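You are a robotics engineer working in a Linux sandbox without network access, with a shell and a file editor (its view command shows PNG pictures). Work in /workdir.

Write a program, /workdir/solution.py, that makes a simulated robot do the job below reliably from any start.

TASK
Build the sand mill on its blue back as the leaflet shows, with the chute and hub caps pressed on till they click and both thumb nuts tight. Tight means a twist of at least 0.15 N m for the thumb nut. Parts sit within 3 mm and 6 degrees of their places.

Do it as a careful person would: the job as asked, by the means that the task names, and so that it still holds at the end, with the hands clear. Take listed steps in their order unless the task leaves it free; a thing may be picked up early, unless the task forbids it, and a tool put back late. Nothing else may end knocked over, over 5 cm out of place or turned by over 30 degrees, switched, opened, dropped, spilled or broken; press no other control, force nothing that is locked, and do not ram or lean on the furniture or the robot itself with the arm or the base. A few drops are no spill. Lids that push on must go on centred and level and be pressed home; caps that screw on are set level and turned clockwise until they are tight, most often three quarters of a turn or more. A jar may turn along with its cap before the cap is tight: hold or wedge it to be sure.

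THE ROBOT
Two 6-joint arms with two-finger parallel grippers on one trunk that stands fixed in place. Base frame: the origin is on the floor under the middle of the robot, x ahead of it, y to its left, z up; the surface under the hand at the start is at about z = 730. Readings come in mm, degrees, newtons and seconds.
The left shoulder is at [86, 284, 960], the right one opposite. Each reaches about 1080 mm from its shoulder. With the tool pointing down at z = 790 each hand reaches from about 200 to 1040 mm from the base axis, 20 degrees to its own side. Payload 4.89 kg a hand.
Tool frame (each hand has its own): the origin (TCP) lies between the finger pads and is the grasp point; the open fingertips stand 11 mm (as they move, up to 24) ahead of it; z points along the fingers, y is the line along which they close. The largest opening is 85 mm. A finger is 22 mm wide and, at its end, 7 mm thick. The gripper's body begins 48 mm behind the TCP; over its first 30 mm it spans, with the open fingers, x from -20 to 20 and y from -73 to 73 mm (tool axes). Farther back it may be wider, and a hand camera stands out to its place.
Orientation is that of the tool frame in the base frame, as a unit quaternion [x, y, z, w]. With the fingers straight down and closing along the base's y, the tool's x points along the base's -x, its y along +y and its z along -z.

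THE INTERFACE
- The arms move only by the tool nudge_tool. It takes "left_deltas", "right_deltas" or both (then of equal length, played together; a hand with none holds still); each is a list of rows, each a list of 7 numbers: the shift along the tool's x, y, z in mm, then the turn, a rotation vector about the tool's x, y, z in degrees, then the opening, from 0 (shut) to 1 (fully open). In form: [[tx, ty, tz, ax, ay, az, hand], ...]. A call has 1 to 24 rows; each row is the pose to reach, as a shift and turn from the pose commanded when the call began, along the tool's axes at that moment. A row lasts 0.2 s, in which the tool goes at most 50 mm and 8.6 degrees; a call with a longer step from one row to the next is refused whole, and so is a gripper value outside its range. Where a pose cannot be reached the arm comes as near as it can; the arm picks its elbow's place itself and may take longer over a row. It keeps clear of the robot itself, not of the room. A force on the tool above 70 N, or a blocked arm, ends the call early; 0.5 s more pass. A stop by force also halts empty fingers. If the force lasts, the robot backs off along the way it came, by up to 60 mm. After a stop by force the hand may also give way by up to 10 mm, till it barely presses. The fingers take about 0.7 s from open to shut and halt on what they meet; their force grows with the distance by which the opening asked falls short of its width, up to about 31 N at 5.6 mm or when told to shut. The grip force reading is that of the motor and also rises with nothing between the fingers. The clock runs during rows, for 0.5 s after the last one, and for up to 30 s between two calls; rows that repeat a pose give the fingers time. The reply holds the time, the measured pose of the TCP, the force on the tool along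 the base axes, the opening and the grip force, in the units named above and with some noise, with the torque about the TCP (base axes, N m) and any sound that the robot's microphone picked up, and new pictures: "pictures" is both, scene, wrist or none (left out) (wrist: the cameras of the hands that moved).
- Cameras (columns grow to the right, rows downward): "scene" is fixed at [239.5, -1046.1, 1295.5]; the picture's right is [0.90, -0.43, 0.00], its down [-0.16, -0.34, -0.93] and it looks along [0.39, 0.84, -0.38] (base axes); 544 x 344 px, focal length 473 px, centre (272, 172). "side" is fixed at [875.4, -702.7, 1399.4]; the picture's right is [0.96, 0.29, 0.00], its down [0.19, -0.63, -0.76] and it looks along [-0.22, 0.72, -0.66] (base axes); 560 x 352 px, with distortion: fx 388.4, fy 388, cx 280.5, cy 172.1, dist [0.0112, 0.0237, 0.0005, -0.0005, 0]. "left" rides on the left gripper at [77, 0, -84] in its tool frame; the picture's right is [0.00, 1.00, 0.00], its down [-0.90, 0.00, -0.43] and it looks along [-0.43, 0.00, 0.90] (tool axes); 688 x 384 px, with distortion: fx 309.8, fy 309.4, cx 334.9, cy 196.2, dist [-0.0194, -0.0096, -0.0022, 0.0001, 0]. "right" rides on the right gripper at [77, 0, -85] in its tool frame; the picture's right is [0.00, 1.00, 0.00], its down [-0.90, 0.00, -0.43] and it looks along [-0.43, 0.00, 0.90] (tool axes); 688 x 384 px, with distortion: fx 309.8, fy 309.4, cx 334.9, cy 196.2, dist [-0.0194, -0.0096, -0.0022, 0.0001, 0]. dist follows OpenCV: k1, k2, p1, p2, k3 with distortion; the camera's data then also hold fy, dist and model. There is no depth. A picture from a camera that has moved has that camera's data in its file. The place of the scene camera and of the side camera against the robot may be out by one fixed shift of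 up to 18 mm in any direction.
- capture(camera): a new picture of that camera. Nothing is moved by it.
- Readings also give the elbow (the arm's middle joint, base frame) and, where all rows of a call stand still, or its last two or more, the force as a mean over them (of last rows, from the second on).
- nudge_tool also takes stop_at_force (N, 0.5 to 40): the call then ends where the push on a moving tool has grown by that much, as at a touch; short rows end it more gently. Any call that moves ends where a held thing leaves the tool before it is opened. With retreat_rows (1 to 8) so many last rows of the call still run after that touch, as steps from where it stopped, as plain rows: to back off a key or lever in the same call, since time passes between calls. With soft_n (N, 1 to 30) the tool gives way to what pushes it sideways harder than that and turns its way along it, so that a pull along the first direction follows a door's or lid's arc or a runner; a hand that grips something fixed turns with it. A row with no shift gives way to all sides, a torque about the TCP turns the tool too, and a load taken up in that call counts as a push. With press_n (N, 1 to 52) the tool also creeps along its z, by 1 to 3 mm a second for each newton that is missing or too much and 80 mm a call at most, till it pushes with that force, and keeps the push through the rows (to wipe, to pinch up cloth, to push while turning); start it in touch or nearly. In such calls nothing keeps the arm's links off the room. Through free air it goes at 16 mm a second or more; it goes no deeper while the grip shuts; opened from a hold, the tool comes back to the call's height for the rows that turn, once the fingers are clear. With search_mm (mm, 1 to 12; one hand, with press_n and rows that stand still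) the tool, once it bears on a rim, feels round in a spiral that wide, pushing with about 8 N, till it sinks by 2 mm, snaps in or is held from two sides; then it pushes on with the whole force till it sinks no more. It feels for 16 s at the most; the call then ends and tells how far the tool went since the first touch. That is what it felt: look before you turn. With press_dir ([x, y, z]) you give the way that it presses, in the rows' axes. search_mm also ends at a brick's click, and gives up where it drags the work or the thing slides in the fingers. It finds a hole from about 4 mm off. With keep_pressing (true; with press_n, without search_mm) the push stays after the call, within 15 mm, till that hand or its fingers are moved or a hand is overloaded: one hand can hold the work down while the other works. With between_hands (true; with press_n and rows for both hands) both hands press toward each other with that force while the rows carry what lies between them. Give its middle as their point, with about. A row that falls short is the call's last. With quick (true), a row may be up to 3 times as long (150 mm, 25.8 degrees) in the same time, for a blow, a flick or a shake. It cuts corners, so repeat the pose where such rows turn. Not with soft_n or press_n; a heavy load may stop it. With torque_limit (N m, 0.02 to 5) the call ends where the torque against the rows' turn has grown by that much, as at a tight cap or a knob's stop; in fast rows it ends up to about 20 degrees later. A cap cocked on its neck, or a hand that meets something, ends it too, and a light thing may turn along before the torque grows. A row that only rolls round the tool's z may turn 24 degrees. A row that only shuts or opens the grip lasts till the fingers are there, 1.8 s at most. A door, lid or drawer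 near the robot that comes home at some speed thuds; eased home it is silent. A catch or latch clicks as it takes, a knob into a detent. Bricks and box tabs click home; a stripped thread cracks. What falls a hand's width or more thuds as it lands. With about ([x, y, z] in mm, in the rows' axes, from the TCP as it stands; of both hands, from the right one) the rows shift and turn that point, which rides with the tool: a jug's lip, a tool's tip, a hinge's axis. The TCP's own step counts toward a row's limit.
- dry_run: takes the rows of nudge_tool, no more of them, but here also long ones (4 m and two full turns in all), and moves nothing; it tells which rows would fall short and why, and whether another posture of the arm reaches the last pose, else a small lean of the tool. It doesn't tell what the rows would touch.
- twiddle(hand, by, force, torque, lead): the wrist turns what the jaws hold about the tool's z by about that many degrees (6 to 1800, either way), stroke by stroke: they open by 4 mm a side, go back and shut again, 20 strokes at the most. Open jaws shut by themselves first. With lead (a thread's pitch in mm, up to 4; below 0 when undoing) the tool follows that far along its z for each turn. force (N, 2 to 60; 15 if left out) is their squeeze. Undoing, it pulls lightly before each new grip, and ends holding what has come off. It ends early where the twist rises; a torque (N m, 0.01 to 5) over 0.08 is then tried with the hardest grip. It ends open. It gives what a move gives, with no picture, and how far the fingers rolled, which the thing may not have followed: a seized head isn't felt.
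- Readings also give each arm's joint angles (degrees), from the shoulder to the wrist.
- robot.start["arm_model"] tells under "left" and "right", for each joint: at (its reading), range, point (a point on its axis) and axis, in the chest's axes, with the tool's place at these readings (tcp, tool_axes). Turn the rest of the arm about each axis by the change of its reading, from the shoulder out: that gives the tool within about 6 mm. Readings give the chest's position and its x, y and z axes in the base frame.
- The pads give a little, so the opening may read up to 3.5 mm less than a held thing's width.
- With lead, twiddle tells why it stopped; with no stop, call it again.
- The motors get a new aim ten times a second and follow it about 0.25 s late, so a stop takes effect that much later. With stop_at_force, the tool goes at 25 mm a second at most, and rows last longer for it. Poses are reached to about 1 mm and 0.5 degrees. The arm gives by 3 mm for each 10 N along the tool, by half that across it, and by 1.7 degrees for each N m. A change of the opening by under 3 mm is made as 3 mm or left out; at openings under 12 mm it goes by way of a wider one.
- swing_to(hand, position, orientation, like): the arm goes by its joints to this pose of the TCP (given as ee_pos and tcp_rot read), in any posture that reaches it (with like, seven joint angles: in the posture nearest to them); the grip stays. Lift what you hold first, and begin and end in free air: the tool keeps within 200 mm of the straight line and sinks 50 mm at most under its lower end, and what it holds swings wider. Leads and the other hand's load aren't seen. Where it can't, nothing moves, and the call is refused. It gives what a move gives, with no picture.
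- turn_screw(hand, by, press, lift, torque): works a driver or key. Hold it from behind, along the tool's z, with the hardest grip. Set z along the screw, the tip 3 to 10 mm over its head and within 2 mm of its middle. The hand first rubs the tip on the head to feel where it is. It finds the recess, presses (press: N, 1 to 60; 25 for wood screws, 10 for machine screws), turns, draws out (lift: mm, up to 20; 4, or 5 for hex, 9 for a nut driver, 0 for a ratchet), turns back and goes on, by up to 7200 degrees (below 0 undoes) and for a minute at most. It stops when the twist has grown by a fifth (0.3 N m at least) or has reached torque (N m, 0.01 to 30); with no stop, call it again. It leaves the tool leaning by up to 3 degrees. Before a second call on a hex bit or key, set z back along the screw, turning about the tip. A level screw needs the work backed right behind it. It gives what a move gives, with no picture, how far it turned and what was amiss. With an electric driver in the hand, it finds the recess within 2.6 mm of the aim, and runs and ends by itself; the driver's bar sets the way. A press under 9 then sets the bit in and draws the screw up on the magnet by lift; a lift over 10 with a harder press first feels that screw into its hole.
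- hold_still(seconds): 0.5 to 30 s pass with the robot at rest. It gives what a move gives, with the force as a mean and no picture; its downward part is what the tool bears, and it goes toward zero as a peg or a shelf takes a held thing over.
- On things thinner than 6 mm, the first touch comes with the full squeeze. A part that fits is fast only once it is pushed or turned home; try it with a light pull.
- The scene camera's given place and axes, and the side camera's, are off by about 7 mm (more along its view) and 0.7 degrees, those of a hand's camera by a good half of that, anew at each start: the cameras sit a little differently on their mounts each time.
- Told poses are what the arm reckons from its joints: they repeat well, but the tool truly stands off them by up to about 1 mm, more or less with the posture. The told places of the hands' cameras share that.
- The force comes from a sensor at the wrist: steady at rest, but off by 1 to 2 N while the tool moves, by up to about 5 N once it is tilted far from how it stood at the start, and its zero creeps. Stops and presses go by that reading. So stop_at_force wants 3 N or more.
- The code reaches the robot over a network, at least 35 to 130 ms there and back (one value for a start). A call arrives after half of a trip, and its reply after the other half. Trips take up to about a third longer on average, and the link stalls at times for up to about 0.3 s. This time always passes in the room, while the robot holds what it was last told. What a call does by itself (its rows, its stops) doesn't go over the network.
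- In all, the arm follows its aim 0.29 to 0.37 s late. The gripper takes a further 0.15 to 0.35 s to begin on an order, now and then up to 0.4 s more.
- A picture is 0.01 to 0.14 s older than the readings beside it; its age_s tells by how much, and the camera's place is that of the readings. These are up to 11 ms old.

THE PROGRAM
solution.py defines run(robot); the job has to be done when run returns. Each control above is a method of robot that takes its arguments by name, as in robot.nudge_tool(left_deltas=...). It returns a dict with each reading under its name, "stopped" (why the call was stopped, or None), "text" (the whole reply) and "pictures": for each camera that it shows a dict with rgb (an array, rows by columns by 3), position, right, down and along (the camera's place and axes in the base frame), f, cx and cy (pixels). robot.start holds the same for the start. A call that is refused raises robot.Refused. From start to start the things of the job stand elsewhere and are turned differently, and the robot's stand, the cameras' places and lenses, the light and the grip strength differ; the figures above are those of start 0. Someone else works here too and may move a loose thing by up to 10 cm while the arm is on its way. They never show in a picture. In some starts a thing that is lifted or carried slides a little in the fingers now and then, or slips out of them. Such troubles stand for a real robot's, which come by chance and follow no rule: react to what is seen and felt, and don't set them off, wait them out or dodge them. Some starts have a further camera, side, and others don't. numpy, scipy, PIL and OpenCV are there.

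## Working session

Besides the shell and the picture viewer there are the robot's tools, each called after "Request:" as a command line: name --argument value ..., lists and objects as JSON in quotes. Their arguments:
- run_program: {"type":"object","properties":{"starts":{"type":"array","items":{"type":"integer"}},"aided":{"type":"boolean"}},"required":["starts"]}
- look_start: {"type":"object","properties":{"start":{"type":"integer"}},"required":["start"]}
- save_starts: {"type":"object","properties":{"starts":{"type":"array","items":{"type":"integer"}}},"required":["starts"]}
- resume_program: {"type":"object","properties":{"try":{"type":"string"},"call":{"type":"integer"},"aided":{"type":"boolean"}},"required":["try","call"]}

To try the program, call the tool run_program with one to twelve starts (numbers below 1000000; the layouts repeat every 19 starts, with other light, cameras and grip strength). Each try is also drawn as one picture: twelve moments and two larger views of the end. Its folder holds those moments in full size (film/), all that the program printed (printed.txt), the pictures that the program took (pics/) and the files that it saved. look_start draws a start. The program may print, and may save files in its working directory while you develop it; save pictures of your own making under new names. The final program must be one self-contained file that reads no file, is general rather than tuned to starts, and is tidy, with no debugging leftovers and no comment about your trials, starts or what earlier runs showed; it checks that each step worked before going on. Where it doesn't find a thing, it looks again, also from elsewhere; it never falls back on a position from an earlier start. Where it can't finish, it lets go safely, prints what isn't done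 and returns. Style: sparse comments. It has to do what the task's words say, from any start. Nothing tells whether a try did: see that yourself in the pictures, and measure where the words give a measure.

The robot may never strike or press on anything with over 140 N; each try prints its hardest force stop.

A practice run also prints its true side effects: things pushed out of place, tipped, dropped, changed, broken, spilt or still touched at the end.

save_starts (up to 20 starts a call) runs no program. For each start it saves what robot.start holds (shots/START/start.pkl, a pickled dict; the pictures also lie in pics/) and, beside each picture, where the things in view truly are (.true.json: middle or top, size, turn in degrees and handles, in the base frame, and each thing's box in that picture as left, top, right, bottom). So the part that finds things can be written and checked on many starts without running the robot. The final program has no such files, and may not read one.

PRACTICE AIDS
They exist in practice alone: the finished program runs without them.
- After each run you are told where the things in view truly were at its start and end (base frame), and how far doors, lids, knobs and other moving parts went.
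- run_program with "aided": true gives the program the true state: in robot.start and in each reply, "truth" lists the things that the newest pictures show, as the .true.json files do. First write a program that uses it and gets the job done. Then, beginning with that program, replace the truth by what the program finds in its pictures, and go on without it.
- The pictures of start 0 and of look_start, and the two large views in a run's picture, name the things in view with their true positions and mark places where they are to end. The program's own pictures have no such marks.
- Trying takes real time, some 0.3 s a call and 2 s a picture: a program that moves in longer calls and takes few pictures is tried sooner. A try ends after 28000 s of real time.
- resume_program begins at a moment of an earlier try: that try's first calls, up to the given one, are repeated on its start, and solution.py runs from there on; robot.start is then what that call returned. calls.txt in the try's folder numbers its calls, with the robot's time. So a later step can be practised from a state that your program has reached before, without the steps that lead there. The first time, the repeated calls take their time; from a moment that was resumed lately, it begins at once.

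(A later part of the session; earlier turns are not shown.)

```bash
cd /workdir && cat src/50_arm.py src/60_bench.py src/70_plan.py
```

```text
# Moving.

OVERHEAD = TABLE + 85
GIVE = .52  # mm that the arm yields for each newton


class Chain:
    """An arm's kinematics, from the model that the robot gives."""

    def __init__(self, model, chest):
        self.real = [i for i, axis in enumerate(model['axis']) if any(axis)]
        self.zero = np.array(model['at'])[self.real]
        self.range = np.array(model['range'])[self.real]
        self.points = carry(chest, np.array(model['point'])[self.real])
        self.axes = unit(np.array(model['axis'])[self.real] @ chest[:3, :3].T)
        self.tool = chest @ frame(model['tcp'], Rotation.from_matrix(np.array(model['tool_axes']).T).as_matrix())
        self.base = self.points[0]

    def forward(self, q):
        """The tool's pose, and each joint's place and axis."""
        turns = Rotation.from_rotvec(self.axes * (q - self.zero)[:, None], degrees=True).as_matrix()
        T, points, axes = np.eye(4), [], []
        for R, point, axis in zip(turns, self.points, self.axes):
            points.append(T[:3, :3] @ point + T[:3, 3])
            axes.append(T[:3, :3] @ axis)
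            T = T @ frame(point - R @ point, R)
        return T @ self.tool, np.array(points), np.array(axes)

    def solve(self, goal, seed=None):
        """Joint angles for a pose in the arm's usual posture, or None."""
        q = (self.zero if seed is None else seed).copy()
        for _ in range(40):
            T, points, axes = self.forward(q)
            sense = np.sign(axes[-1] @ T[:3, 2])
            E = T[:3, :3].T @ goal[:3, :3]
            roll = np.degrees(np.arctan2(E[1, 0] - E[0, 1], E[0, 0] + E[1, 1]))
            if abs(roll) > 20:
                q[-1] += sense * roll
                continue
            error = np.r_[goal[:3, 3] - T[:3, 3], 300 * T[:3, :3] @ Rotation.from_matrix(E).as_rotvec()]
            if norm(error) < .5:
                q[-1] = wrap(q[-1])
                return q if ((q > self.range[:, 0] + 3) & (q < self.range[:, 1] - 3)).all() else None
            J = np.r_[np.cross(axes, T[:3, 3] - points).T, 300 * axes.T]
            step = np.degrees(np.linalg.solve(J.T @ J + 30 * np.eye(len(q)), J.T @ error))
            if abs(step).max() < .02:
                break
            q += step / max(1, abs(step).max() / 25)
            q[2] = max(q[2], 3)
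        return None


class Arm:
    def __init__(self, link, hand):
        self.link, self.hand = link, hand
        start = link.reply
        chest = frame(start['chest position'], np.array(start['chest axes']).T)
        self.chain = Chain(start['arm_model'][hand], chest)
        self.order = 1.
        self.mount = inv(self.pose) @ Picture(start['pictures'][hand]).told
        self.sense = np.sign(self.chain.axes[-1] @ self.chain.tool[:3, 2])
        self.aim, self.evidence, self.sunk = self.pose, 1, 0.
        self.held, self.calibrated, self.station = None, False, self.pose

    def reading(self, name):
        return self.link.reply[f'{self.hand}_{name}']

    @property
    def pose(self):
        return frame(self.reading('ee_pos'), Rotation.from_quat(self.reading('tcp_rot')).as_matrix())

    @property
    def opening(self):
        return self.reading('gripper_width')

    @property
    def joints(self):
        return np.array(self.reading('joint angles'))[self.chain.real]

    @property
    def force(self):
        return np.array(self.link.reply.get(f'{self.hand}_mean force', self.reading('contact_force')))

    @property
    def twist(self):
        return self.reading('torque')[2]

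    @property
    def load(self):
        """Corners of the hand and of what it holds, in the tool frame."""
        held = [carry(self.held.pose, self.held.shape.corners)] if self.held else []
        return np.vstack([whole_hand(30).corners, *held])

    def holds(self, kind):
        return -3.5 < self.opening - HOLDS[kind].width < 2

    def play(self, poses, **options):
        steps = [inv(self.aim) @ pose for pose in poses]
        rows = [[*map(float, untwist(step)), float(self.order)] for step in steps]
        reply = self.link.call('nudge_tool', **{f'{self.hand}_deltas': rows}, **options)
        self.track(poses[-1], reply['stopped'])
        return reply['stopped']

    def track(self, goal, lost):
        """Keeps an estimate of the commanded pose, round which the measured one scatters."""
        way, error = norm(untwist(inv(self.aim) @ goal)), untwist(inv(goal) @ self.pose)
        if lost or norm(error[:3]) > 1.6 or norm(error[3:]) > .9:
            self.aim, self.evidence = self.pose, 1
        elif way > .5:
            self.evidence = 1 + 1 / (1 / self.evidence + (way / 150) ** 2)
            self.aim = goal @ twist(error / self.evidence)
        else:
            self.aim = goal

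    def line(self, start, goal, stride=35.):
        """Poses along a straight way, with the wrist rolling in the sense that its joint allows."""
        q = self.chain.solve(goal, self.joints)
        roll = 0. if q is None else self.sense * (q[-1] - self.joints[-1])
        rest = untwist(inv(start) @ goal @ turn(z=-roll))
        n = int(max(norm(rest[:3]) / stride, (norm(rest[3:]) + abs(roll)) / 8)) + 1
        return [start @ twist(rest * i / n) @ turn(z=roll * i / n) for i in range(1, n + 1)]

    def follow(self, poses, rest=1, **options):
        """Goes through the poses; returns why it was stopped, or None."""
        while len(poses) + rest > 24:
            batch, poses = poses[:18], poses[18:]
            stopped = self.play(batch, **options)
            if stopped:
                return stopped
        return self.play(poses + poses[-1:] * rest, **options)

    def move(self, goal, stride=35., **options):
        return self.follow(self.line(self.aim, goal, stride), **options)

    def rise(self, height, stride=10.):
        return self.move(shift(z=height) @ self.aim, stride)

    def roll(self, angle, step=23.5, **options):
        n = int(abs(angle) / step) + 1
        return self.follow([self.aim @ turn(z=angle * i / n) for i in range(1, n + 1)], **options)

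    def press(self, force, angle=0., step=23.5, rest=4, **options):
        """Pushes straight down; the commanded pose then lies deeper than the tool, by the arm's give."""
        before, joint = self.aim, self.joints[-1]
        stopped = self.roll(angle, step, rest=rest, press_n=force, press_dir=list(-before[2, :3]), **options)
        self.sunk = GIVE * max(self.force[2], 0)
        rolled = self.sense * (self.joints[-1] - joint) if stopped else angle
        self.aim = shift(z=self.pose[2, 3] - self.sunk - before[2, 3]) @ before @ turn(z=rolled)
        return stopped

    def feel(self):
        """Feels round for the hole with the part that bears on its rim."""
        self.play([self.aim] * 3, press_n=8, search_mm=3, press_dir=list(-self.aim[2, :3]))
        self.sunk = GIVE * max(self.force[2], 0)
        self.aim = shift(z=-self.sunk) @ self.pose
        self.ease()

    def ease(self):
        if self.sunk:
            self.rise(self.sunk, 4)
        self.sunk = 0.

    def preset(self, opening):
        """Sets the opening that the fingers take on during the next move."""
        self.order = float(np.clip(opening / 85, 0, 1))

    def grip(self, opening):
        self.preset(opening)
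        self.play([self.aim] * 3)

    def look(self):
        picture = Picture(self.link.capture(self.hand), self.hand, self.pose, self.opening)
        picture.mount = self.mount
        picture.own = [Body(fingers(self.opening), np.eye(4), self.hand)]
        return picture

    def distance(self, point):
        return norm(point[..., :2] - self.chain.base[:2])

    def facing(self, point):
        return bearing(point[:2] - self.chain.base[:2])

    def reaches(self, pose, bend=16):
        """Whether the arm gets there with its elbow still bent that far."""
        q = self.chain.solve(pose) if self.distance(pose[:3, 3]) < 1100 else None
        return q is not None and q[2] > bend

    def viewpoint(self, target, distance, heading=0, lean=0):
        """A pose with the target on the camera's axis; the hand leans out as far as it has to."""
        for more in range(0, 41, 8):
            T = turn(z=self.facing(target)) @ turn(y=-lean - more) @ turn(z=heading) @ DOWN
            camera = T @ self.mount
            far = max(distance, (OVERHEAD + 30 - target[2] + camera[2, 3]) / -camera[2, 2])
            T[:3, 3] = target - carry(camera, [0, 0, far])
            if self.reaches(T, 25):
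                return T
        return None


class Link:
    """The robot, its newest readings and the sounds that it has heard."""

    def __init__(self, robot):
        self.robot, self.reply, self.heard = robot, robot.start, ''

    def call(self, name, **arguments):
        self.reply = getattr(self.robot, name)(**arguments)
        self.heard += str(self.reply.get('heard') or '')
        return self.reply

    def capture(self, camera):
        self.reply = {**self.reply, **self.robot.capture(camera=camera)}
        return self.reply['pictures'][camera]


# What is known of the table and the things on it.

class Bench:
    def __init__(self, back):
        self.back, self.things, self.views = back, [back], []

    def loose(self, kind, colour=None):
        return [t for t in self.things
                if t.kind == kind and colour in (None, t.colour) and not t.base and not t.hand]

    def supply(self, kind, colour):
        return self.loose(kind, colour) + self.loose('stand') * (kind == 'axle')

    def built(self, kind):
        return [t for t in self.things if t.kind == kind and t.base]

    @property
    def movable(self):
        return [t for t in self.things if t.kind in HOLDS and t is not self.back and not t.base and not t.hand]

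    @property
    def scenery(self):
        return [t for t in self.things if t.kind != 'tray']

    def floor(self, point):
        for thing in [self.back] + self.loose('tray'):
            if thing.shape.solids[0].gap(at_height(carry(inv(thing.pose), [point])[:, :2], 2))[0] < 0:
                return TABLE + (PLATE if thing is self.back else TRAY_FLOOR)
        return TABLE

    def floors(self, kind, point):
        """The heights at which a part may lie there; the cross bar has rails on its tray."""
        floor = self.floor(point)
        return [floor + RAILS] * (kind == 'bar' and floor == TABLE + TRAY_FLOOR) + [floor]

    def seat(self, part, seat):
        part.base, part.local, part.seat = self.back, seat, seat

    def fit_mill(self, pictures, free, steps=NEAR):
        """Fits the back together with the parts on it; returns the traces."""
        for part in self.things:
            if part.base:
                part.local = part.seat
                if part.kind in PLAY and part not in free:
                    free = {**free, part: freedom(PLAY[part.kind], shift(POSTS[0][0] * (part.kind == 'bar')))}
        traces = refine(pictures, free, self.scenery, steps)
        traces['mill'] = [t for body in free for t in traces[body] if not body.hand]
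        return traces

    def skins(self, skip=None):
        return np.vstack([carry(t.pose, t.shape.skin) for t in self.things if t is not skip and not t.hand])

    def room(self, tool, opening, skins):
        """How far the hand at that pose stays from the things and, counted threefold, from the floor."""
        hand = whole_hand(opening)
        points = carry(inv(tool), skins)
        points = points[((points > hand.low - 10) & (points < hand.high + 10)).all(1)]
        corners = carry(tool, hand.corners)
        lowest = corners[corners[:, 2].argmin()]
        return min(hand.gap(points).min(initial=10), 3 * (lowest[2] - self.floor(lowest)))

    def missing(self):
        """The kinds and colours of parts that are neither built in nor known to lie somewhere."""
        known = [('axle' if t.kind == 'stand' else t.kind, t.colour) for t in self.things]
        wanted = [step[:2] for step in STEPS]
        return [part for part in dict.fromkeys(wanted) if known.count(part) < wanted.count(part)]

    def forget(self, thing):
        self.things = [t for t in self.things if t is not thing]

    def add(self, found, least, most):
        for score, thing in found:
            same = [t for t in self.things if (t.kind, t.colour) == (thing.kind, thing.colour)]
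            taken = any(norm(t.centre - thing.centre) < .75 * max(t.shape.size, thing.shape.size)
                        for t in self.things if t.colour == thing.colour and not t.hand)
            if score > least and len(same) < most and not taken:
                self.things.append(thing)

    def in_view(self, picture, thing):
        eye, points = picture.camera[:3, 3], carry(thing.pose, thing.shape.skin[::5])
        clear = picture.inside(picture.pixels(points))
        if clear.mean() < .7 or norm(thing.centre - eye) > 400 + thing.shape.size:
            return False
        for other in self.scenery:
            if other is not thing and not other.hand and thing.kind != 'tray':
                clear &= ~other.shape.hides(carry(inv(other.pose), points), carry(inv(other.pose), eye), 0)
        _, shown, whole, _, _ = overlap(picture, thing)
        return clear.mean() > .7 and shown > .5 * whole > 60

    def check(self, pictures):
        """Follows loose things that have shifted a little, and forgets those that are gone."""
        for thing in list(self.things):
            if not thing.colour or thing.base or thing.hand or thing.kind in ('back', 'leaflet'):
                continue
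            showing, before = [p for p in pictures if self.in_view(p, thing)], thing.pose
            if not showing or likeness(showing, thing) > (.8 if thing.kind == 'tray' else .55):
                continue
            if best_pose(showing, thing, [before], self.scenery) < sure(thing.colour):
                thing.pose = before
                if likeness(showing, thing) < (.6 if thing.kind == 'tray' else .2):
                    self.forget(thing)
            if thing.kind == 'tray' and (thing not in self.things or norm(before - thing.pose)[:2].max() > 6):
                for stand in self.loose('stand') + self.loose('socket'):
                    if norm(stand.pose[:2, 3] - before[:2, 3]) < thing.shape.size:
                        self.forget(stand)

    def shows(self, picture, part):
        """Fits a loose part to a close picture; returns whether it is there."""
        if part.kind == 'stand':
            poses = [shift(x, y) @ part.pose for x, y in itertools.product((0, -3, 3), repeat=2)]
            best_fit([picture], part, poses, level(part, 1.5), self.scenery)
            trace = Trace(picture, part, self.scenery + picture.own, 2)
            upper = trace.points[:, 2] > SOCKET_TOP + 1
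            socket, axle = (trace.hits()[among].sum() / max(among.sum(), 12) for among in (~upper, upper))
            if socket > .6 and axle < .3:
                self.things.append(Thing('socket', None, part.pose))
            return socket + axle > 1.1 and axle >= .3
        free = level(part, 3, *((1, 2) if part.kind == 'bar' else (0, 0)))
        edges = best_fit([picture], part, [part.pose], free, self.scenery, WIDE[1:])
        return edges > .45 and likeness([picture], part) + edges / 2 > sure(part.colour) - .1

    def take_stock(self, pictures):
        self.check(pictures)
        if not self.loose('leaflet'):
            leaflet, outward = Thing('leaflet', 'grey'), bearing(self.back.centre)
            poses = [flat(*self.back.pose[:3, 3], outward + yaw) @ shift(far, aside) @ turn(y=27)
                     for yaw in (-20, 0, 20) for far in range(130, 400, 30) for aside in (-100, 0, 100)]
            self.add([(best_pose(pictures, leaflet, poses, [self.back]), leaflet)], 1, 1)
        if len(self.loose('tray')) < 2:
            self.add(seek(pictures, 'tray', 'grey', lambda point: [TABLE], self.scenery), 1, 2)
        for kind, colour in self.missing():
            count = [step[:2] for step in STEPS].count((kind, colour))
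            if colour:
                found = seek(pictures, kind, colour, functools.partial(self.floors, kind), self.scenery)
                self.add(found, sure(colour), count)
            for tray in self.loose('tray') * (kind == 'axle'):
                stands = count - sum(t.kind == kind for t in self.things)
                self.add(seek_stands(pictures, tray, self.scenery), .125, stands)

    def open_ground(self, cell=5):
        """A function that tells how far points on the table are from its edge, and from the nearest tray."""
        corner = self.back.pose[:2, 3] - 450
        xy = corner + cell * np.stack(np.meshgrid(*[np.arange(900 // cell)] * 2, indexing='ij'), -1)
        points = at_height(xy.reshape(-1, 2), TABLE)
        wood, other = np.zeros((2, *xy.shape[:2]))
        for picture in self.views:
            seen = carry(inv(picture.camera), points).reshape(*xy.shape[:2], 3)
            uv = picture.project(seen)
            valid = picture.inside(uv) & (seen[..., 2] > 50)
            shown, open_view = (picture.sample(m.astype(np.float32), uv) * valid for m in colours(picture, 'wood'))
            wood, other = wood + shown, other + open_view - shown
        table, taken = (wood > .5) & (wood > 2 * other), np.zeros(wood.shape, bool)
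        for thing in self.things:
            if not thing.hand and not thing.base and thing.kind != 'leaflet':
                low, high = thing.shape.low, thing.shape.high
                local = carry(inv(thing.pose), at_height(points[:, :2], thing.centre[2]))
                gap = (abs(local - (low + high) / 2) - (high - low) / 2).max(1).reshape(wood.shape)
                table |= gap < 12
                taken |= (gap < cell / 2) & (thing.kind == 'tray')
        table = cv2.morphologyEx(table.astype(np.uint8), cv2.MORPH_CLOSE, np.ones((5, 5)))
        fields = np.stack([cell * cv2.distanceTransform(m.astype(np.uint8), cv2.DIST_L2, 5) for m in (table, ~taken)])

        def gaps(points):
            index = np.clip(np.round((points[..., :2] - corner) / cell).astype(int), 0, len(table) - 1)
            return fields[:, index[..., 0], index[..., 1]]
        return gaps


def sure(colour):
    return .75 if colour == 'white' else .97


# Planning.

def overhead(tool, load):
    """The pose raised so far that the load (points in the tool frame) passes over everything."""
    return shift(z=max(0, OVERHEAD - carry(tool, load)[:, 2].min())) @ tool


def awkwardness(arm, tool):
    heading = wrap(yaw_of(tool @ inv(DOWN)) - arm.facing(tool[:3, 3]))
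    return tilt_of(tool @ DOWN) / 6 + abs(heading) / 70


def cheapest(choices, extra, bound=np.inf):
    """The least total of a known cost and a further one, which is worked out only where it can matter."""
    best = bound, None
    for cost, choice in sorted(choices, key=lambda c: c[0]):
        if cost >= best[0]:
            break
        more, result = extra(choice, best[0] - cost)
        if cost + more < best[0]:
            best = cost + more, result
    return best


def plan_grip(bench, arm, part, goals, bound=45):
    """The cost, and the hand's pose for taking the part, its grip on it and the goal that suits that grip."""
    hold, skins, known = HOLDS[part.kind], bench.skins(part), {}
    skins = skins[np.min([norm(skins - pose[:3, 3]) for pose in [part.pose] + goals[::6]], 0) < 330]

    def tightness(tool, grip, bound):
        key = tuple(np.round(10 * tool[:3] + .01).flat)
        if key not in known:
            room = bench.room(tool, hold.opening, skins)
            known[key] = [25 / min(room, 7) - 25 / 7 if room > .8 else np.inf, None]
        cost, reached = known[key]
        if cost < bound and reached is None:
            load = np.vstack([whole_hand(30).corners, carry(inv(grip), part.shape.corners)])
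            reached = known[key][1] = arm.reaches(tool) and arm.reaches(overhead(tool, load))
        return cost if reached else np.inf

    def placing(grip, bound):
        tools = [(goal, goal @ grip) for goal in goals]
        return cheapest([(awkwardness(arm, tool), (goal, tool)) for goal, tool in tools if tool[2, 2] < -.45],
                        lambda choice, left: (tightness(choice[1], grip, 3 * left) / 3, choice[0]), bound)

    def taking(choice, bound):
        tool, grip = choice
        cost, goal = placing(grip, bound)
        return np.inf if goal is None else cost + tightness(tool, grip, bound - cost), (tool, grip, goal)

    choices, tip = [], shift(z=fingertip(hold.width))
    for askew in (0, 6, -6)[:1 if part.kind in PERIOD else 3]:
        swing = tip @ turn(x=askew) @ inv(tip)
        for cost, grip in grips(part.kind):
            tool = part.pose @ grip @ swing
            if tool[2, 2] < -.65 and abs(tool[2, 1]) < .2:
                choices.append((cost + abs(askew) + awkwardness(arm, tool), (tool, grip)))
    return cheapest(choices, taking, bound)


def spun(pose, kind, step=15):
    """The pose, and for a round part all its turns."""
    return [pose @ turn(z=yaw) for yaw in range(0, 360, step if kind in PERIOD else 360)]


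def spread_out(poses, points):
    """Points of the back at each of the poses (x, y, yaw)."""
    c, s = np.cos(np.radians(poses[:, 2:])), np.sin(np.radians(poses[:, 2:]))
    x, y = np.array(points, float)[:, :2].T
    return np.stack([poses[:, :1] + c * x - s * y, poses[:, 1:2] + s * x + c * y], -1)


def strain(bench, arms, poses):
    """How far beyond easy reach the seats lie, for the arms that get at their parts."""
    total = np.zeros(len(poses))
    for kind, colour, seat in STEPS:
        seats = spread_out(poses, [carry(seat, HOLDS[kind].places[0][:3])])[:, 0]
        worst = np.zeros(len(poses))
        for part in bench.supply(kind, colour):
            nearest = min(arm.distance(part.centre) for arm in arms)
            able = [arm for arm in arms if arm.distance(part.centre) <= max(nearest, 880)]
            worst = np.maximum(worst, np.min([arm.distance(seats) for arm in able], 0) - 875)
        total += worst * (.15 if kind in ('axle', 'wheel', 'cap') else .5)
        if kind == 'nut':
            total += 3 * np.maximum(np.min([arm.distance(seats) for arm in arms], 0) - 870, 0)
    return total


def plan_site(bench, arms):
    """The poses through which to slide the back so that the arms reach all its seats, and the parts in its way."""
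    here = np.r_[bench.back.pose[:2, 3], yaw_of(bench.back.pose)]
    moves = np.array(list(itertools.product(range(-240, 241, 12), range(-180, 181, 12), range(-110, 111, 10))))
    gaps, plate = bench.open_ground(), bench.back.shape.solids[0]
    outline = np.vstack([plate.outline, plate.rim(16)[0]])
    parts = [t for t in bench.movable if bench.floor(t.centre) == TABLE]
    edge, trays = gaps(spread_out(here[None], outline)).min(-1)[:, 0]

    def sliding(move, bound):
        poses = here + np.linspace(0, 1, 25)[1:, None] * move
        last = gaps(spread_out(poses[-1:], outline)).min(-1)[:, 0]
        cost = 1.5 * max(0, 35 - last[0]) + max(0, 30 - last[1])
        if last.min() < 12 or cost > bound:
            return np.inf, None
        swept = spread_out(poses, outline)
        if (gaps(swept).min((1, 2)) < [min(edge, 10), min(trays, 12)]).any():
            return np.inf, None
        blocking = [t for t in parts if norm(swept - t.centre[:2]).min() < t.shape.size + 10]
        return cost + 30 * len(blocking), ([flat(x, y, TABLE, yaw) for x, y, yaw in poses], blocking)

    staying = strain(bench, arms, here[None])[0] + 3 * max(0, 25 - edge)
    costs = strain(bench, arms, here + moves) + 8 + norm(moves[:, :2]) / 25 + abs(moves[:, 2]) / 12
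    return cheapest(zip(costs, moves), sliding, staying)[1] or ([], [])


def free_spots(bench, part, arm, avoid):
    """Poses where the part would stand well clear of all else and of those points, handy for that arm."""
    skins, gaps, spots = cKDTree(np.vstack([bench.skins(part), avoid])[:, :2]), bench.open_ground(), []
    yaws = range(0, 360, 360 if part.kind in PERIOD else 30)
    for x, y in itertools.product(range(-420, 421, 30), repeat=2):
        spot = bench.back.pose[:3, 3] + [x, y, 0]
        spot[2] = bench.floor(spot)
        if not 350 < arm.distance(spot) < 860 or norm(spot - part.centre) < 40 or skins.query(spot[:2])[0] < 10:
            continue
        for yaw in yaws:
            pose = resting(part.shape, np.eye(4), spot, yaw)
            corners = carry(pose, part.shape.skin[::7])
            room = skins.query(corners[:, :2])[0].min()
            if spot[2] == TABLE:
                room = min(room, gaps(corners)[0].min() - 15) - 5
            if room > 8 and bench.floor(corners[0]) == spot[2] != TABLE + PLATE:
                spots.append((norm(spot - part.centre) / 40 - min(room, 30), pose))
    spots = [pose for _, pose in sorted(spots, key=lambda s: s[0])]
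    return [turned for pose in spots[:4 * len(yaws)] for turned in spun(pose, part.kind, 30)]
```

```bash
cd /workdir && cat tools/dev.py && ls runs | tail -20 && nproc
```

```text
# ---- dev hooks
import time,traceback,pickle,os,functools as _ft
np.set_printoptions(suppress=True,linewidth=220,precision=2)
T0=time.time(); DEV={'n':0,'depth':0}
class Logged:
    def __init__(s,r):
        s._r=r; s.start=r.start; s.Refused=r.Refused; s.n=0; s.t=0; s.f=open('calls_dev.txt','w'); s.truth=[]
    def __getattr__(s,n):
        f=getattr(s._r,n)
        def g(*a,**k):
            o=f(*a,**k); s.n+=1; s.t=o.get('time',s.t)
            if n=='nudge_tool':
                h='left' if 'left_deltas' in k else 'right'; rows=k[h+'_deltas']
                opt={a:b for a,b in k.items() if 'deltas' not in a and a!='press_dir'}
                base=('time','left_','right_','chest','left j','right j','stops so')
                extra=' | '.join(l[:170] for l in o['text'].split('\n') if not l.startswith(base))
                line=f"{s.n} t{s.t} {h[0]} {len(rows)}r {np.round(rows[-1],1)} {opt or ''} -> {o[h+'_ee_pos']} F{o[h+'_contact_force']} T{o[h+'_torque']} w{o[h+'_gripper_width']} j6 {o[h+'_joint angles'][-1]} {extra}"
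                s.f.write(line+'\n'); s.f.flush()
                if o.get('heard') or 'reach' in extra or 'left the tool' in extra or 'blocked' in extra: say('!',extra)
            return o
        return g
LOG=open('dev.txt','w')
def say(*a):
    r=DEV.get('robot'); print(f"[{r.n if r else 0} t{r.t if r else 0:.0f} r{time.time()-T0:.0f}]"+' '*DEV['depth'],*a,flush=True,file=LOG)
_print=print
def print(*a,**k):
    if 'file' not in k: say('PRINT',*a); a=[str(x)[:110] for x in a]
    _print(*a,**k)
def xyz(T): return np.r_[T[:3,3],yaw_of(T)].round(1)
def brief(x):
    if isinstance(x,Arm): return x.hand[0]
    if isinstance(x,Thing): return f"{x.kind}{xyz(x.pose)}"
    if isinstance(x,np.ndarray): return str(xyz(x)) if x.shape==(4,4) else str(x.round(1))
    if isinstance(x,(tuple,list)): return '('+' '.join(brief(y) for y in x[:4])+')'
    if isinstance(x,float): return f'{x:.2f}'
    if callable(x) or isinstance(x,(Picture,Bench)): return ''
    return str(x)
def traced(cls,*names):
    for name in names:
        def wrap_(f,name=name):
            def g(self,*a,**k):
                say(name,*[brief(x) for x in a]); DEV['depth']+=1
                try: o=f(self,*a,**k)
                finally: DEV['depth']-=1
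                if o is not None: say(' =',brief(o))
                return o
            return g
        setattr(cls,name,wrap_(getattr(cls,name)))
_look=Arm.look
def look(self):
    p=_look(self); DEV['n']+=1; p.n=DEV['n']
    pickle.dump(dict(tool=p.tool,mount=p.mount,opening=p.opening,hand=p.hand,shot={k:v for k,v in self.link.reply['pictures'][self.hand].items() if k!='rgb'},
        things=[(t.kind,t.colour,t.pose,t.hand,t.seat) for t in (DEV['job'].bench.things if DEV['job'].bench else [])]),open(f'p{p.n:03d}.pkl','wb'))
    cv2.imwrite(f'p{p.n:03d}.png',p.rgb[...,::-1]); watch(self.link.reply.get('truth') or [],p.n,self); return p
KNOWN=[]
def watch(truth,n,arm):
    open('truth.txt','a').write(f'p{n} '+' '.join(f"{t['name'].replace(' ','_')}{t['centre']}y{t.get('yaw',0):.0f}t{t.get('tilt')}".replace(', ',',') for t in truth)+'\n')
    for t in truth:
        if 'centre' not in t: continue
        t.setdefault('tilt',0); t.setdefault('yaw',0)
        if arm.held and arm.held.kind in t['name']+(' wheel' if 'paddle' in t['name'] else '') and norm(t['centre']-arm.pose[:3,3])<45 and t.get('foot_top_z',[0])[0]>733:
            say('  ~inhand',f'p{n}',t['name'],carry(inv(arm.pose),t['centre']).round(1),'tilt',t['tilt'],'believed',arm.held.centre.round(1),f'{tilt_of(arm.pose@arm.held.pose):.0f}'); continue
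        same=[k for k in KNOWN if k['name']==t['name']]
        if not any(norm(np.subtract(k['centre'],t['centre']))<2.1 and abs(k['tilt']-t['tilt'])<3 for k in same):
            if len(same)>={'hub cap':3,'steel axle':3,'thumb nut':2}.get(t['name'],1): say('  ~true',f'p{n}',t['name'],t['centre'],'yaw',t['yaw'],'tilt',t['tilt'],t.get('foot_top_z'))
            KNOWN.append(t)
Arm.look=look
_refine=refine
def refine(pictures,free,*a,**k):
    old={b:b.pose for b in free}; tr=_refine(pictures,free,*a,**k)
    import sys; who=sys._getframe(1).f_code.co_name
    if who=='fit_mill': who=sys._getframe(2).f_code.co_name
    if who not in('best_pose','best_fit'):
        say(' fit',who,'p%s'%getattr(pictures[-1],'n',''),*[(f"{b.kind} {untwist(inv(old[b])@b.pose).round(1)}" if not b.base else b.kind)+f" s{support(tr[b]):.2f}/{sum(len(t.uv) for t in tr[b])}" for b in free])
    return tr
_bf=best_fit
def best_fit(pictures,thing,*a):
    import sys; who=sys._getframe(1).f_code.co_name; old=thing.pose; e=_bf(pictures,thing,*a)
    if who!='fit': say(' fit',who,f'p{pictures[-1].n}',thing.kind,untwist(inv(old)@thing.pose).round(1),f's{e:.2f}',f'l{likeness(pictures,thing):.2f}' if thing.colour else '',f'seat error {untwist(inv(thing.seat)@thing.local).round(1)}' if thing.base else '')
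    return e
_fh=Job.fit_held
def fit_held(self,arm,picture):
    p=arm.held; old=p.pose; e=_fh(self,arm,picture); D=p.pose@inv(old); t=Trace(picture,p,picture.own,2)
    say(' held',f'p{picture.n}',np.r_[p.centre-carry(old,p.shape.centre),untwist(D)[3:]].round(1),f's{support([t]):.2f}/{len(t.uv)}',f'l{likeness([picture],p):.2f}' if p.colour else '',f'w{arm.opening}')
    return e
Job.fit_held=fit_held
_ts=Bench.take_stock
def take_stock(self,pictures):
    old={t:t.pose for t in self.things}; _ts(self,pictures)
    for t in old:
        if t not in self.things: say(' gone',brief(t))
        elif norm(t.pose[:3,3]-old[t][:3,3])>2: say(' moved',brief(t),(t.pose[:3,3]-old[t][:3,3]).round(1))
    new=[brief(t) for t in self.things if t not in old]
    if new: say(' new',*new)
    if self.missing(): say(' missing',self.missing())
Bench.take_stock=take_stock
_pg=plan_grip
def plan_grip(bench,arm,part,goals,*a):
    t=time.time(); c,p=_pg(bench,arm,part,goals,*a)
    if p or time.time()-t>3: say(' plan',arm.hand[0],part.kind,f'{c:.1f}',p and f"lean {tilt_of(p[0]@DOWN):.0f} head {wrap(yaw_of(p[0]@inv(DOWN))-arm.facing(p[0][:3,3])):.0f}/{wrap(yaw_of(p[2]@p[1]@inv(DOWN))-arm.facing(p[2][:3,3])):.0f}",f'{time.time()-t:.1f}s')
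    return c,p
Job.plain={}
_lg=Job.let_go
def let_go(self,arm):
    say(' let_go at',untwist(inv(self.back.pose)@arm.pose@arm.held.pose).round(1)); _lg(self,arm)
Job.let_go=let_go
_press=Arm.press
def press(self,force,angle=0.,*a,**k):
    o=_press(self,force,angle,*a,**k); say(f' press {force} {angle:.0f} -> z{self.pose[2,3]:.1f} j6 {self.joints[-1]} F{self.force.round(1)} Tz {self.twist} w{self.opening}',(o or '')[:50]); return o
Arm.press=press
_bi=Job.build_in
def build_in(self,kind,colour,seat):
    n=len(STEPS)-len(self.todo); say('STEP',n,kind,colour)
    pickle.dump(dict(call=DEV['robot'].n,things=[(t.kind,t.colour,t.pose,t.hand,t.seat) for t in self.bench.things],origin=self.origin,todo=len(self.todo),
        arms=[{k:getattr(a,k) for k in('mount','order','aim','calibrated','station')} for a in self.arms],busy=self.arms.index(self.busy),start={k:v for k,v in DEV['first'].items()}if n==0 else None),open(f'ck{DEV["robot"].n}.pkl','wb'))
    if n>=DEV.get('until',99): raise KeyboardInterrupt
    return _bi(self,kind,colour,seat)
Job.build_in=build_in
traced(Job,'calibrate','survey','inspect','put_aside','place_back','push_home','confirm','tighten','nip_up','recover','find_back','make_way','reach_for')
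traced(Arm,'feel')
_init=Job.__init__
def init(self,robot):
    _init(self,robot); DEV['job']=self
    if DEV.get('resume'):
        run_,call=DEV['resume']; ck=pickle.load(open(f'/workdir/runs/{run_}/ck{call}.pkl','rb')); things=[]
        for k,c,p,h,s in ck['things']: t=Thing(k,c,p); t.hand,t.seat=h,s; things.append(t)
        self.bench=Bench([t for t in things if t.kind=='back'][0]); self.bench.things=things; self.origin=ck['origin']; self.todo=STEPS[-ck['todo']:]
        [self.bench.seat(t,t.seat) for t in things if t.seat is not None]; self.link.reply=DEV['now']
        for a,d in zip(self.arms,ck['arms']): a.__dict__.update(d)
        self.busy=self.arms[ck['busy']]; self.prepare=lambda:None
Job.__init__=init
_run=run
def run(robot):
    robot=DEV['robot']=Logged(robot)
    if DEV.get('resume'):
        import glob
        DEV['now']=robot.start; robot.n=DEV['resume'][1]
        robot.start=pickle.load(open(DEV.get('first_from') or f'/workdir/runs/{DEV["resume"][0]}/first.pkl','rb'))
    DEV['first']={}; pickle.dump(robot.start,open('first.pkl','wb'))
    try: _run(robot)
    except KeyboardInterrupt: DEV['job'].withdraw()
    except Exception: say(traceback.format_exc()); print('EXC',traceback.format_exc()[-100:])
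    print('END',len(DEV['job'].todo),'left; t',round(robot.t),'real',round(time.time()-T0))
008_start2
009_start2
010_start2
011_start2
012_start2
013_start19
013_start20
013_start22
013_start23
013_start26
013_start31
014_start2
015_start38
015_start40
015_start41
015_start45
016_start57
016_start59
016_start61
016_start64
2
```

```bash
cd /workdir && cut -c1-190 runs/016_start61/dev.txt | sed -n 1,130p
```

```text
[0 t0 r0] find_back
[2 t0 r4] survey ((0 -290 330) (0 -120 380) (0 120 380) (0 290 330))
[3 t3 r5]  calibrate r
[5 t6 r8]    fit fit_back p3 back [ 0.1 -0.5  0.   0.   0.  -0.1] s0.32/1066
[7 t8 r11]    fit fit_back p4 back [-0.  0.  0.  0.  0. -0.] s0.96/1154
[14 t19 r23]    fit calibrate p8 back [5.6 6.3 0.  0.  0.  0.1] s0.95/3973
[19 t28 r31]  calibrate l
[21 t31 r35]    fit fit_back p11 back [-0.2 -0.   0.   0.   0.   0. ] s0.60/992
[28 t42 r46]    fit calibrate p15 back [ 1.1 -0.8  0.   0.   0.   0.3] s0.96/3953
[32 t48 r59]   new leaflet[1069.3   64.3  729.2    3. ] tray[818.1 363.8 730.   89.8] tray[ 799.5 -224.9  730.    91.3] stand[723.  339.2 734.   89.8] stand[723.2 389.2 734.   89.8] stand[72
[32 t48 r59]   missing [('cap', 'purple')]
[32 t48 r59] survey ((0 290 330) (0 120 380))
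[36 t56 r66]   new cap[881.4 506.8 730.   -7.7]
[36 t56 r66] place_back
[36 t56 r67]   plan l back 1.9 lean 0 head 6/-25 0.4s
[36 t56 r67]  inspect l back[822.4  49.7 729.2  68.8] [ 830.4   31.6  760.5 -108.4]
[38 t60 r71]    fit shows p20 back [0.1 0.3 0.  0.  0.  0.1] s0.97 l0.90 
[38 t60 r71]   = True
[38 t60 r71]   plan l back 1.9 lean 0 head 6/-25 0.1s
[38 t60 r71]  reach_for l back[822.2  49.9 729.2  68.9] [830.2  31.8 760.5 -33.7] 32
[41 t64 r75]    fit shows p21 back [-0.1 -0.1  0.   0.   0.   0. ] s0.96 l0.90 
[42 t68 r78]   = True
[49 t82 r93]    ~true p22 sand mill back [763.0, 74.0, 762.0] yaw 40.0 tilt 0 [730.0, 794.0]
[49 t82 r93]   fit fit_back p22 back [-0.4  0.   0.   0.   0.   0.4] s0.97/996
[49 t82 r93] STEP 0 axle None
[49 t82 r94]  plan l axle 0.1 lean 0 head 7/4 0.2s
[49 t82 r94]  plan l axle 0.1 lean 0 head 2/4 0.0s
[49 t82 r94]  plan l axle 0.1 lean 0 head -2/4 0.0s
[49 t82 r94] inspect l stand[723.4 439.2 734.   89.8] [723.4 439.2 788.8  43.6]
[51 t86 r98]   fit shows p23 stand [ 0.8  0.5  0.   0.   0.  -0. ] s0.88  
[51 t86 r98]  = True
[51 t86 r98]  plan l axle 0.1 lean 0 head -2/4 0.0s
[51 t86 r98] reach_for l stand[723.  440.  734.   89.8] [723.  440.  788.8  90. ] 22
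[54 t90 r102]   fit shows p24 stand [0.2 0.1 0.  0.  0.  0. ] s0.80  
[55 t93 r104]  = True
[60 t101 r116]   ~inhand p25 steel axle [-0.2  0.7 29. ] tilt 0 believed [ 0.  0. 29.] 0
[60 t101 r116]  held p25 [ 0.  -0.1  0.3 -0.4 -1.4 -0. ] s0.94/82  w5.9
[60 t101 r116]  fit fit_back p25 back [-0.4  0.   0.   0.   0.  -0. ] s0.94/648
[63 t106 r123]   ~inhand p26 steel axle [ 0.5  0.3 28.9] tilt 1 believed [ 0.  -0.1 29.3] 0
[63 t106 r123]  fit line_up p26 back [0.7 0.1 0.  0.  0.  0.1] s0.88/546 axle [-0.  -0.3 -0.1 -0.4 -0.   0. ] s0.79/72
[66 t110 r128]   ~inhand p27 steel axle [-0.1  0.  28.5] tilt 2 believed [-0.1 -0.1 29.4] 0
[66 t110 r128]  fit line_up p27 back [-0.1  0.5  0.   0.   0.  -0.1] s0.86/498 axle [ 0.  -0.1 -0.  -0.1 -0.1  0. ] s0.72/54
[66 t110 r128]  let_go at [12.5 37.4  4.3  0.  -0.1 30. ]
[68 t114 r131] confirm l axle[747.2 111.  735.   69.4]
[71 t117 r134]    ~true p28 steel axle [747.0, 111.0, 761.0] yaw -110.0 tilt 0 [735.0, 787.0]
[71 t117 r134]   fit fit_back p28 back [ 0.1  0.1  0.   0.   0.  -0.1] s0.95/717 axle s0.69/68
[71 t117 r134]   fit confirm p28 axle [ 0.2  0.1 -0.1 -0.1 -0.1 -0. ] s0.74  seat error [ 0.2  0.1 -0.1 -0.5  0.  -0. ]
[71 t117 r134]  = True
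[71 t117 r134] STEP 1 axle None
[71 t117 r134]  plan l axle 0.2 lean 0 head 7/7 0.0s
[71 t117 r134]  plan l axle 0.1 lean 0 head 2/7 0.0s
[71 t117 r134] inspect l stand[723.2 389.2 734.   89.8] [723.2 389.2 788.8  43.6]
[73 t120 r137]   fit shows p29 stand [ 1.1 -0.1  0.   0.   0.   0. ] s0.81  
[73 t120 r137]  = True
[73 t120 r137]  plan l axle 0.1 lean 0 head 2/7 0.0s
[73 t120 r137] reach_for l stand[723.3 390.3 734.   89.8] [723.3 390.3 788.8 137.2] 22
[76 t124 r142]   fit shows p30 stand [-0.   0.5  0.   0.   0.   0. ] s0.86  
[77 t127 r143]  = True
[82 t135 r153]   ~inhand p31 steel axle [-1.   0.4 29.2] tilt 0 believed [ 0.  0. 29.] 0
[82 t135 r153]  held p31 [-0.3  0.2  0.1  0.5 -1.2  0. ] s0.94/69  w5.9
[82 t135 r154]  fit fit_back p31 back [-0.3 -0.7  0.   0.   0.   0.2] s0.93/768 axle s0.91/68
[85 t140 r161]   ~inhand p32 steel axle [-0.9  0.4 28.6] tilt 2 believed [-0.3  0.2 29.2] 0
[85 t140 r161]  fit line_up p32 back [0.1 0.2 0.  0.  0.  0. ] s0.93/601 axle [-0.1 -0.1 -0.1 -0.3  0.3 -0. ] s0.90/69 axle s0.94/68
[88 t145 r166]   ~inhand p33 steel axle [-0.6  0.5 29. ] tilt 2 believed [-0.3  0.2 29.3] 0
[88 t145 r166]  fit line_up p33 back [-0.3 -0.   0.   0.   0.  -0. ] s0.89/551 axle [-0.1 -0.  -0.  -0.1  0.3 -0.1] s0.88/52 axle s0.99/68
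[88 t145 r166]  let_go at [-13.7 -14.4   5.   -0.1   0.3  29.9]
[90 t148 r169] confirm l axle[760.1  53.8 735.   69.2]
[93 t151 r172]    ~true p34 steel axle [761.0, 55.0, 761.0] yaw -110.0 tilt 0 [735.0, 787.0]
[93 t151 r172]   fit fit_back p34 back [0.1 0.1 0.  0.  0.  0. ] s0.92/892 axle s0.96/68 axle s0.59/68
[93 t151 r172]   fit confirm p34 axle [ 0.3  0.1 -0.  -0.1 -0.2 -0. ] s0.71  seat error [ 0.4  0.2 -0.1 -0.5  0.1  0. ]
[93 t151 r172]  = True
[93 t151 r172] STEP 2 axle None
[93 t151 r172]  plan l axle 0.2 lean 0 head 7/7 0.0s
[93 t151 r172] inspect l stand[723.  339.2 734.   89.8] [723.  339.2 788.8  43.6]
[95 t154 r175]   fit shows p35 stand [0.9 0.2 0.  0.  0.  0. ] s0.87  
[95 t154 r175]  = True
[95 t154 r175]  plan l axle 0.2 lean 0 head 7/7 0.0s
[95 t154 r175] reach_for l stand[722.8 340.2 734.   89.8] [722.8 340.2 788.8 136.6] 22
[98 t159 r179]   fit shows p36 stand [0.1 0.  0.  0.  0.  0. ] s0.85  
[99 t162 r181]  = True
[104 t170 r192]   ~inhand p37 steel axle [-0.2  0.2 28.3] tilt 0 believed [ 0.  0. 29.] 0
[104 t170 r192]  held p37 [-0.   0.3  0.   0.4 -0.2  0. ] s0.84/68  w5.9
[104 t170 r192]  fit fit_back p37 back [-0.1  0.6  0.   0.   0.   0. ] s0.90/526 axle s0.88/68 axle s0.25/12
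[107 t175 r199]   ~inhand p38 steel axle [ 0.1 -0.1 28.8] tilt 1 believed [-0.   0.3 29.1] 0
[107 t175 r199]  fit line_up p38 back [ 0.4 -0.2  0.   0.   0.   0.1] s0.89/456 axle [-0.1 -0.3 -0.2 -1.2  0.3  0. ] s0.93/68 axle s0.91/44 axle s0.84/43
[110 t179 r204]   ~inhand p39 steel axle [-0.1  0.5 28.6] tilt 2 believed [ 0.2  0.3 29.3] 0
[110 t179 r204]  fit line_up p39 back [-0.4  0.2  0.   0.   0.   0. ] s0.76/422 axle [-0.1 -0.1 -0.  -0.1  0.2 -0. ] s0.90/51 axle s0.96/25 axle s1.00/23
[110 t179 r204]  let_go at [ 12.5 -66.8   4.6  -0.2   0.3  29.5]
[112 t183 r207] confirm l axle[812.9  30.9 735.   69.5]
[115 t186 r211]    ~true p40 steel axle [813.0, 32.0, 761.0] yaw -111.0 tilt 0 [735.0, 787.0]
[115 t186 r211]   fit fit_back p40 back [-0.1  0.2  0.   0.   0.  -0.1] s0.90/584 axle s0.88/68 axle s0.92/12 axle s0.81/68
[115 t186 r211]   fit confirm p40 axle [ 0.2  0.1 -0.  -0.1 -0.2 -0. ] s0.90  seat error [ 0.2  0.1 -0.1 -0.4 -0.   0. ]
[115 t186 r211]  = True
[115 t186 r211] STEP 3 chute pink
[115 t186 r211]  plan r chute 1.4 lean 0 head -7/92 0.1s
[115 t186 r211] inspect r chute[ 756.  -305.4  734.   -88. ] [ 760.  -305.2  774.8    0. ]
[118 t192 r217]   moved bar[ 810.3 -163.   742.   -90.7] [2.6 0.6 0. ]
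[118 t192 r217]   fit shows p41 chute [ 0.8 -0.1  0.   0.   0.  -1.5] s0.95 l0.81 
[118 t192 r217]  = True
[118 t192 r217]  plan r chute 1.4 lean 0 head -9/92 0.0s
[118 t192 r217] reach_for r chute[ 755.8 -306.2  734.   -89.5] [ 759.8 -306.1  774.8  -90. ] 30
[121 t197 r223]   fit shows p42 chute [-0.3  0.1  0.   0.   0.   0.3] s0.97 l0.84 
[122 t200 r225]  = True
[127 t209 r237]   ~inhand p43 sand chute [11.2 -3.4 24.3] tilt 0 believed [12.2 -3.2 23.9] 0
[127 t209 r237]  held p43 [-0.8 -0.   0.9 -0.4 -0.4 -0.2] s0.80/193 l0.85 w16.0
[127 t209 r237]  fit fit_back p43 back [ 0.5 -1.1  0.   0.   0.  -0.3] s0.87/430 axle s0.94/68 axle s0.90/68 axle s0.00/0
[130 t214 r245]   ~inhand p44 sand chute [11.2 -3.6 24. ] tilt 1 believed [11.5 -3.2 24.9] 0
[130 t214 r245]  fit line_up p44 back [-0.2 -0.1  0.   0.   0.  -0.3] s0.72/376 chute [-0.3 -0.3  0.1 -0.5  0.2  0.7] s0.87/199 axle s0.88/68 axle s0.99/68 axle s0.00/0
[133 t219 r251]   ~inhand p45 sand chute [11.4 -2.5 24.1] tilt 1 believed [11.6 -3.1 24.7] 0
[133 t219 r251]  fit line_up p45 back [-0.  -0.   0.   0.   0.  -0.4] s0.60/347 chute [ 0.   0.2 -0.1  0.2  0.   0.1] s0.86/214 axle s0.91/58 axle s0.99/68 axle s0.00/0
[134 t221 r254]  press 14 0 -> z776.7 j6 -99.3 F[-2.5 -2.1 11.7] Tz 0.01 w16.0 
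[135 t223 r257] ! heard: snap
[135 t223 r257]  press 22 0 -> z775.9 j6 -99.3 F[-4.1 -3.2 20.1] Tz -0.01 w16.0 
[136 t224 r259]  let_go at [-35.7  43.8   4.4  -0.   -0.1   0.6]
[138 t228 r261] confirm r chute[706.7  85.4 735.   38.6]
[141 t232 r265]    ~true p46 sand chute [715.0, 81.0, 752.0] yaw 38.0 tilt 0 [735.0, 769.0]
[141 t232 r265]   fit fit_back p46 back [ 0.6 -0.3  0.   0.   0.   0.5] s0.90/519 chute s0.92/224 axle s0.96/68 axle s0.93/68 axle s0.00/0
[141 t232 r265]   fit confirm p46 chute [-0.1 -0.1  0.7  0.3  0.2 -0.2] s0.94 l0.68 seat error [-0.2 -0.1  1.   0.3  0.5 -0.7]
[141 t232 r265]  = True
[141 t232 r265] STEP 4 wheel red
[141 t232 r265]  plan l wheel 4.4 lean 10 head 2/45 0.3s
[141 t232 r265] inspect l wheel[986.2 420.9 730.   20.6] [983.4 420.8 763.    1.8]
[144 t240 r272]   fit shows p47 wheel [-1.   1.6  0.   0.   0.  -0.3] s0.88 l0.81 
[144 t240 r272]  = True
[144 t240 r272]  plan l wheel 4.4 lean 10 head 1/45 0.1s
[144 t240 r272] reach_for l wheel[984.7 422.  730.   20.3] [981.9 421.9 763.    1.5] 63
[147 t244 r277]   fit shows p48 wheel [-0.  -0.1  0.   0.   0.   0.1] s0.81 l0.79 
[148 t247 r279]  = True
[153 t256 r289]   ~inhand p49 red paddle wheel [-0.8  0.2 18.9] tilt 0 believed [ 0.4 -0.  18.3] 0
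[153 t256 r289]  held p49 [-0.5 -0.   1.   0.1 -0.4  0.1] s0.82/499 l0.85 w51.1
```

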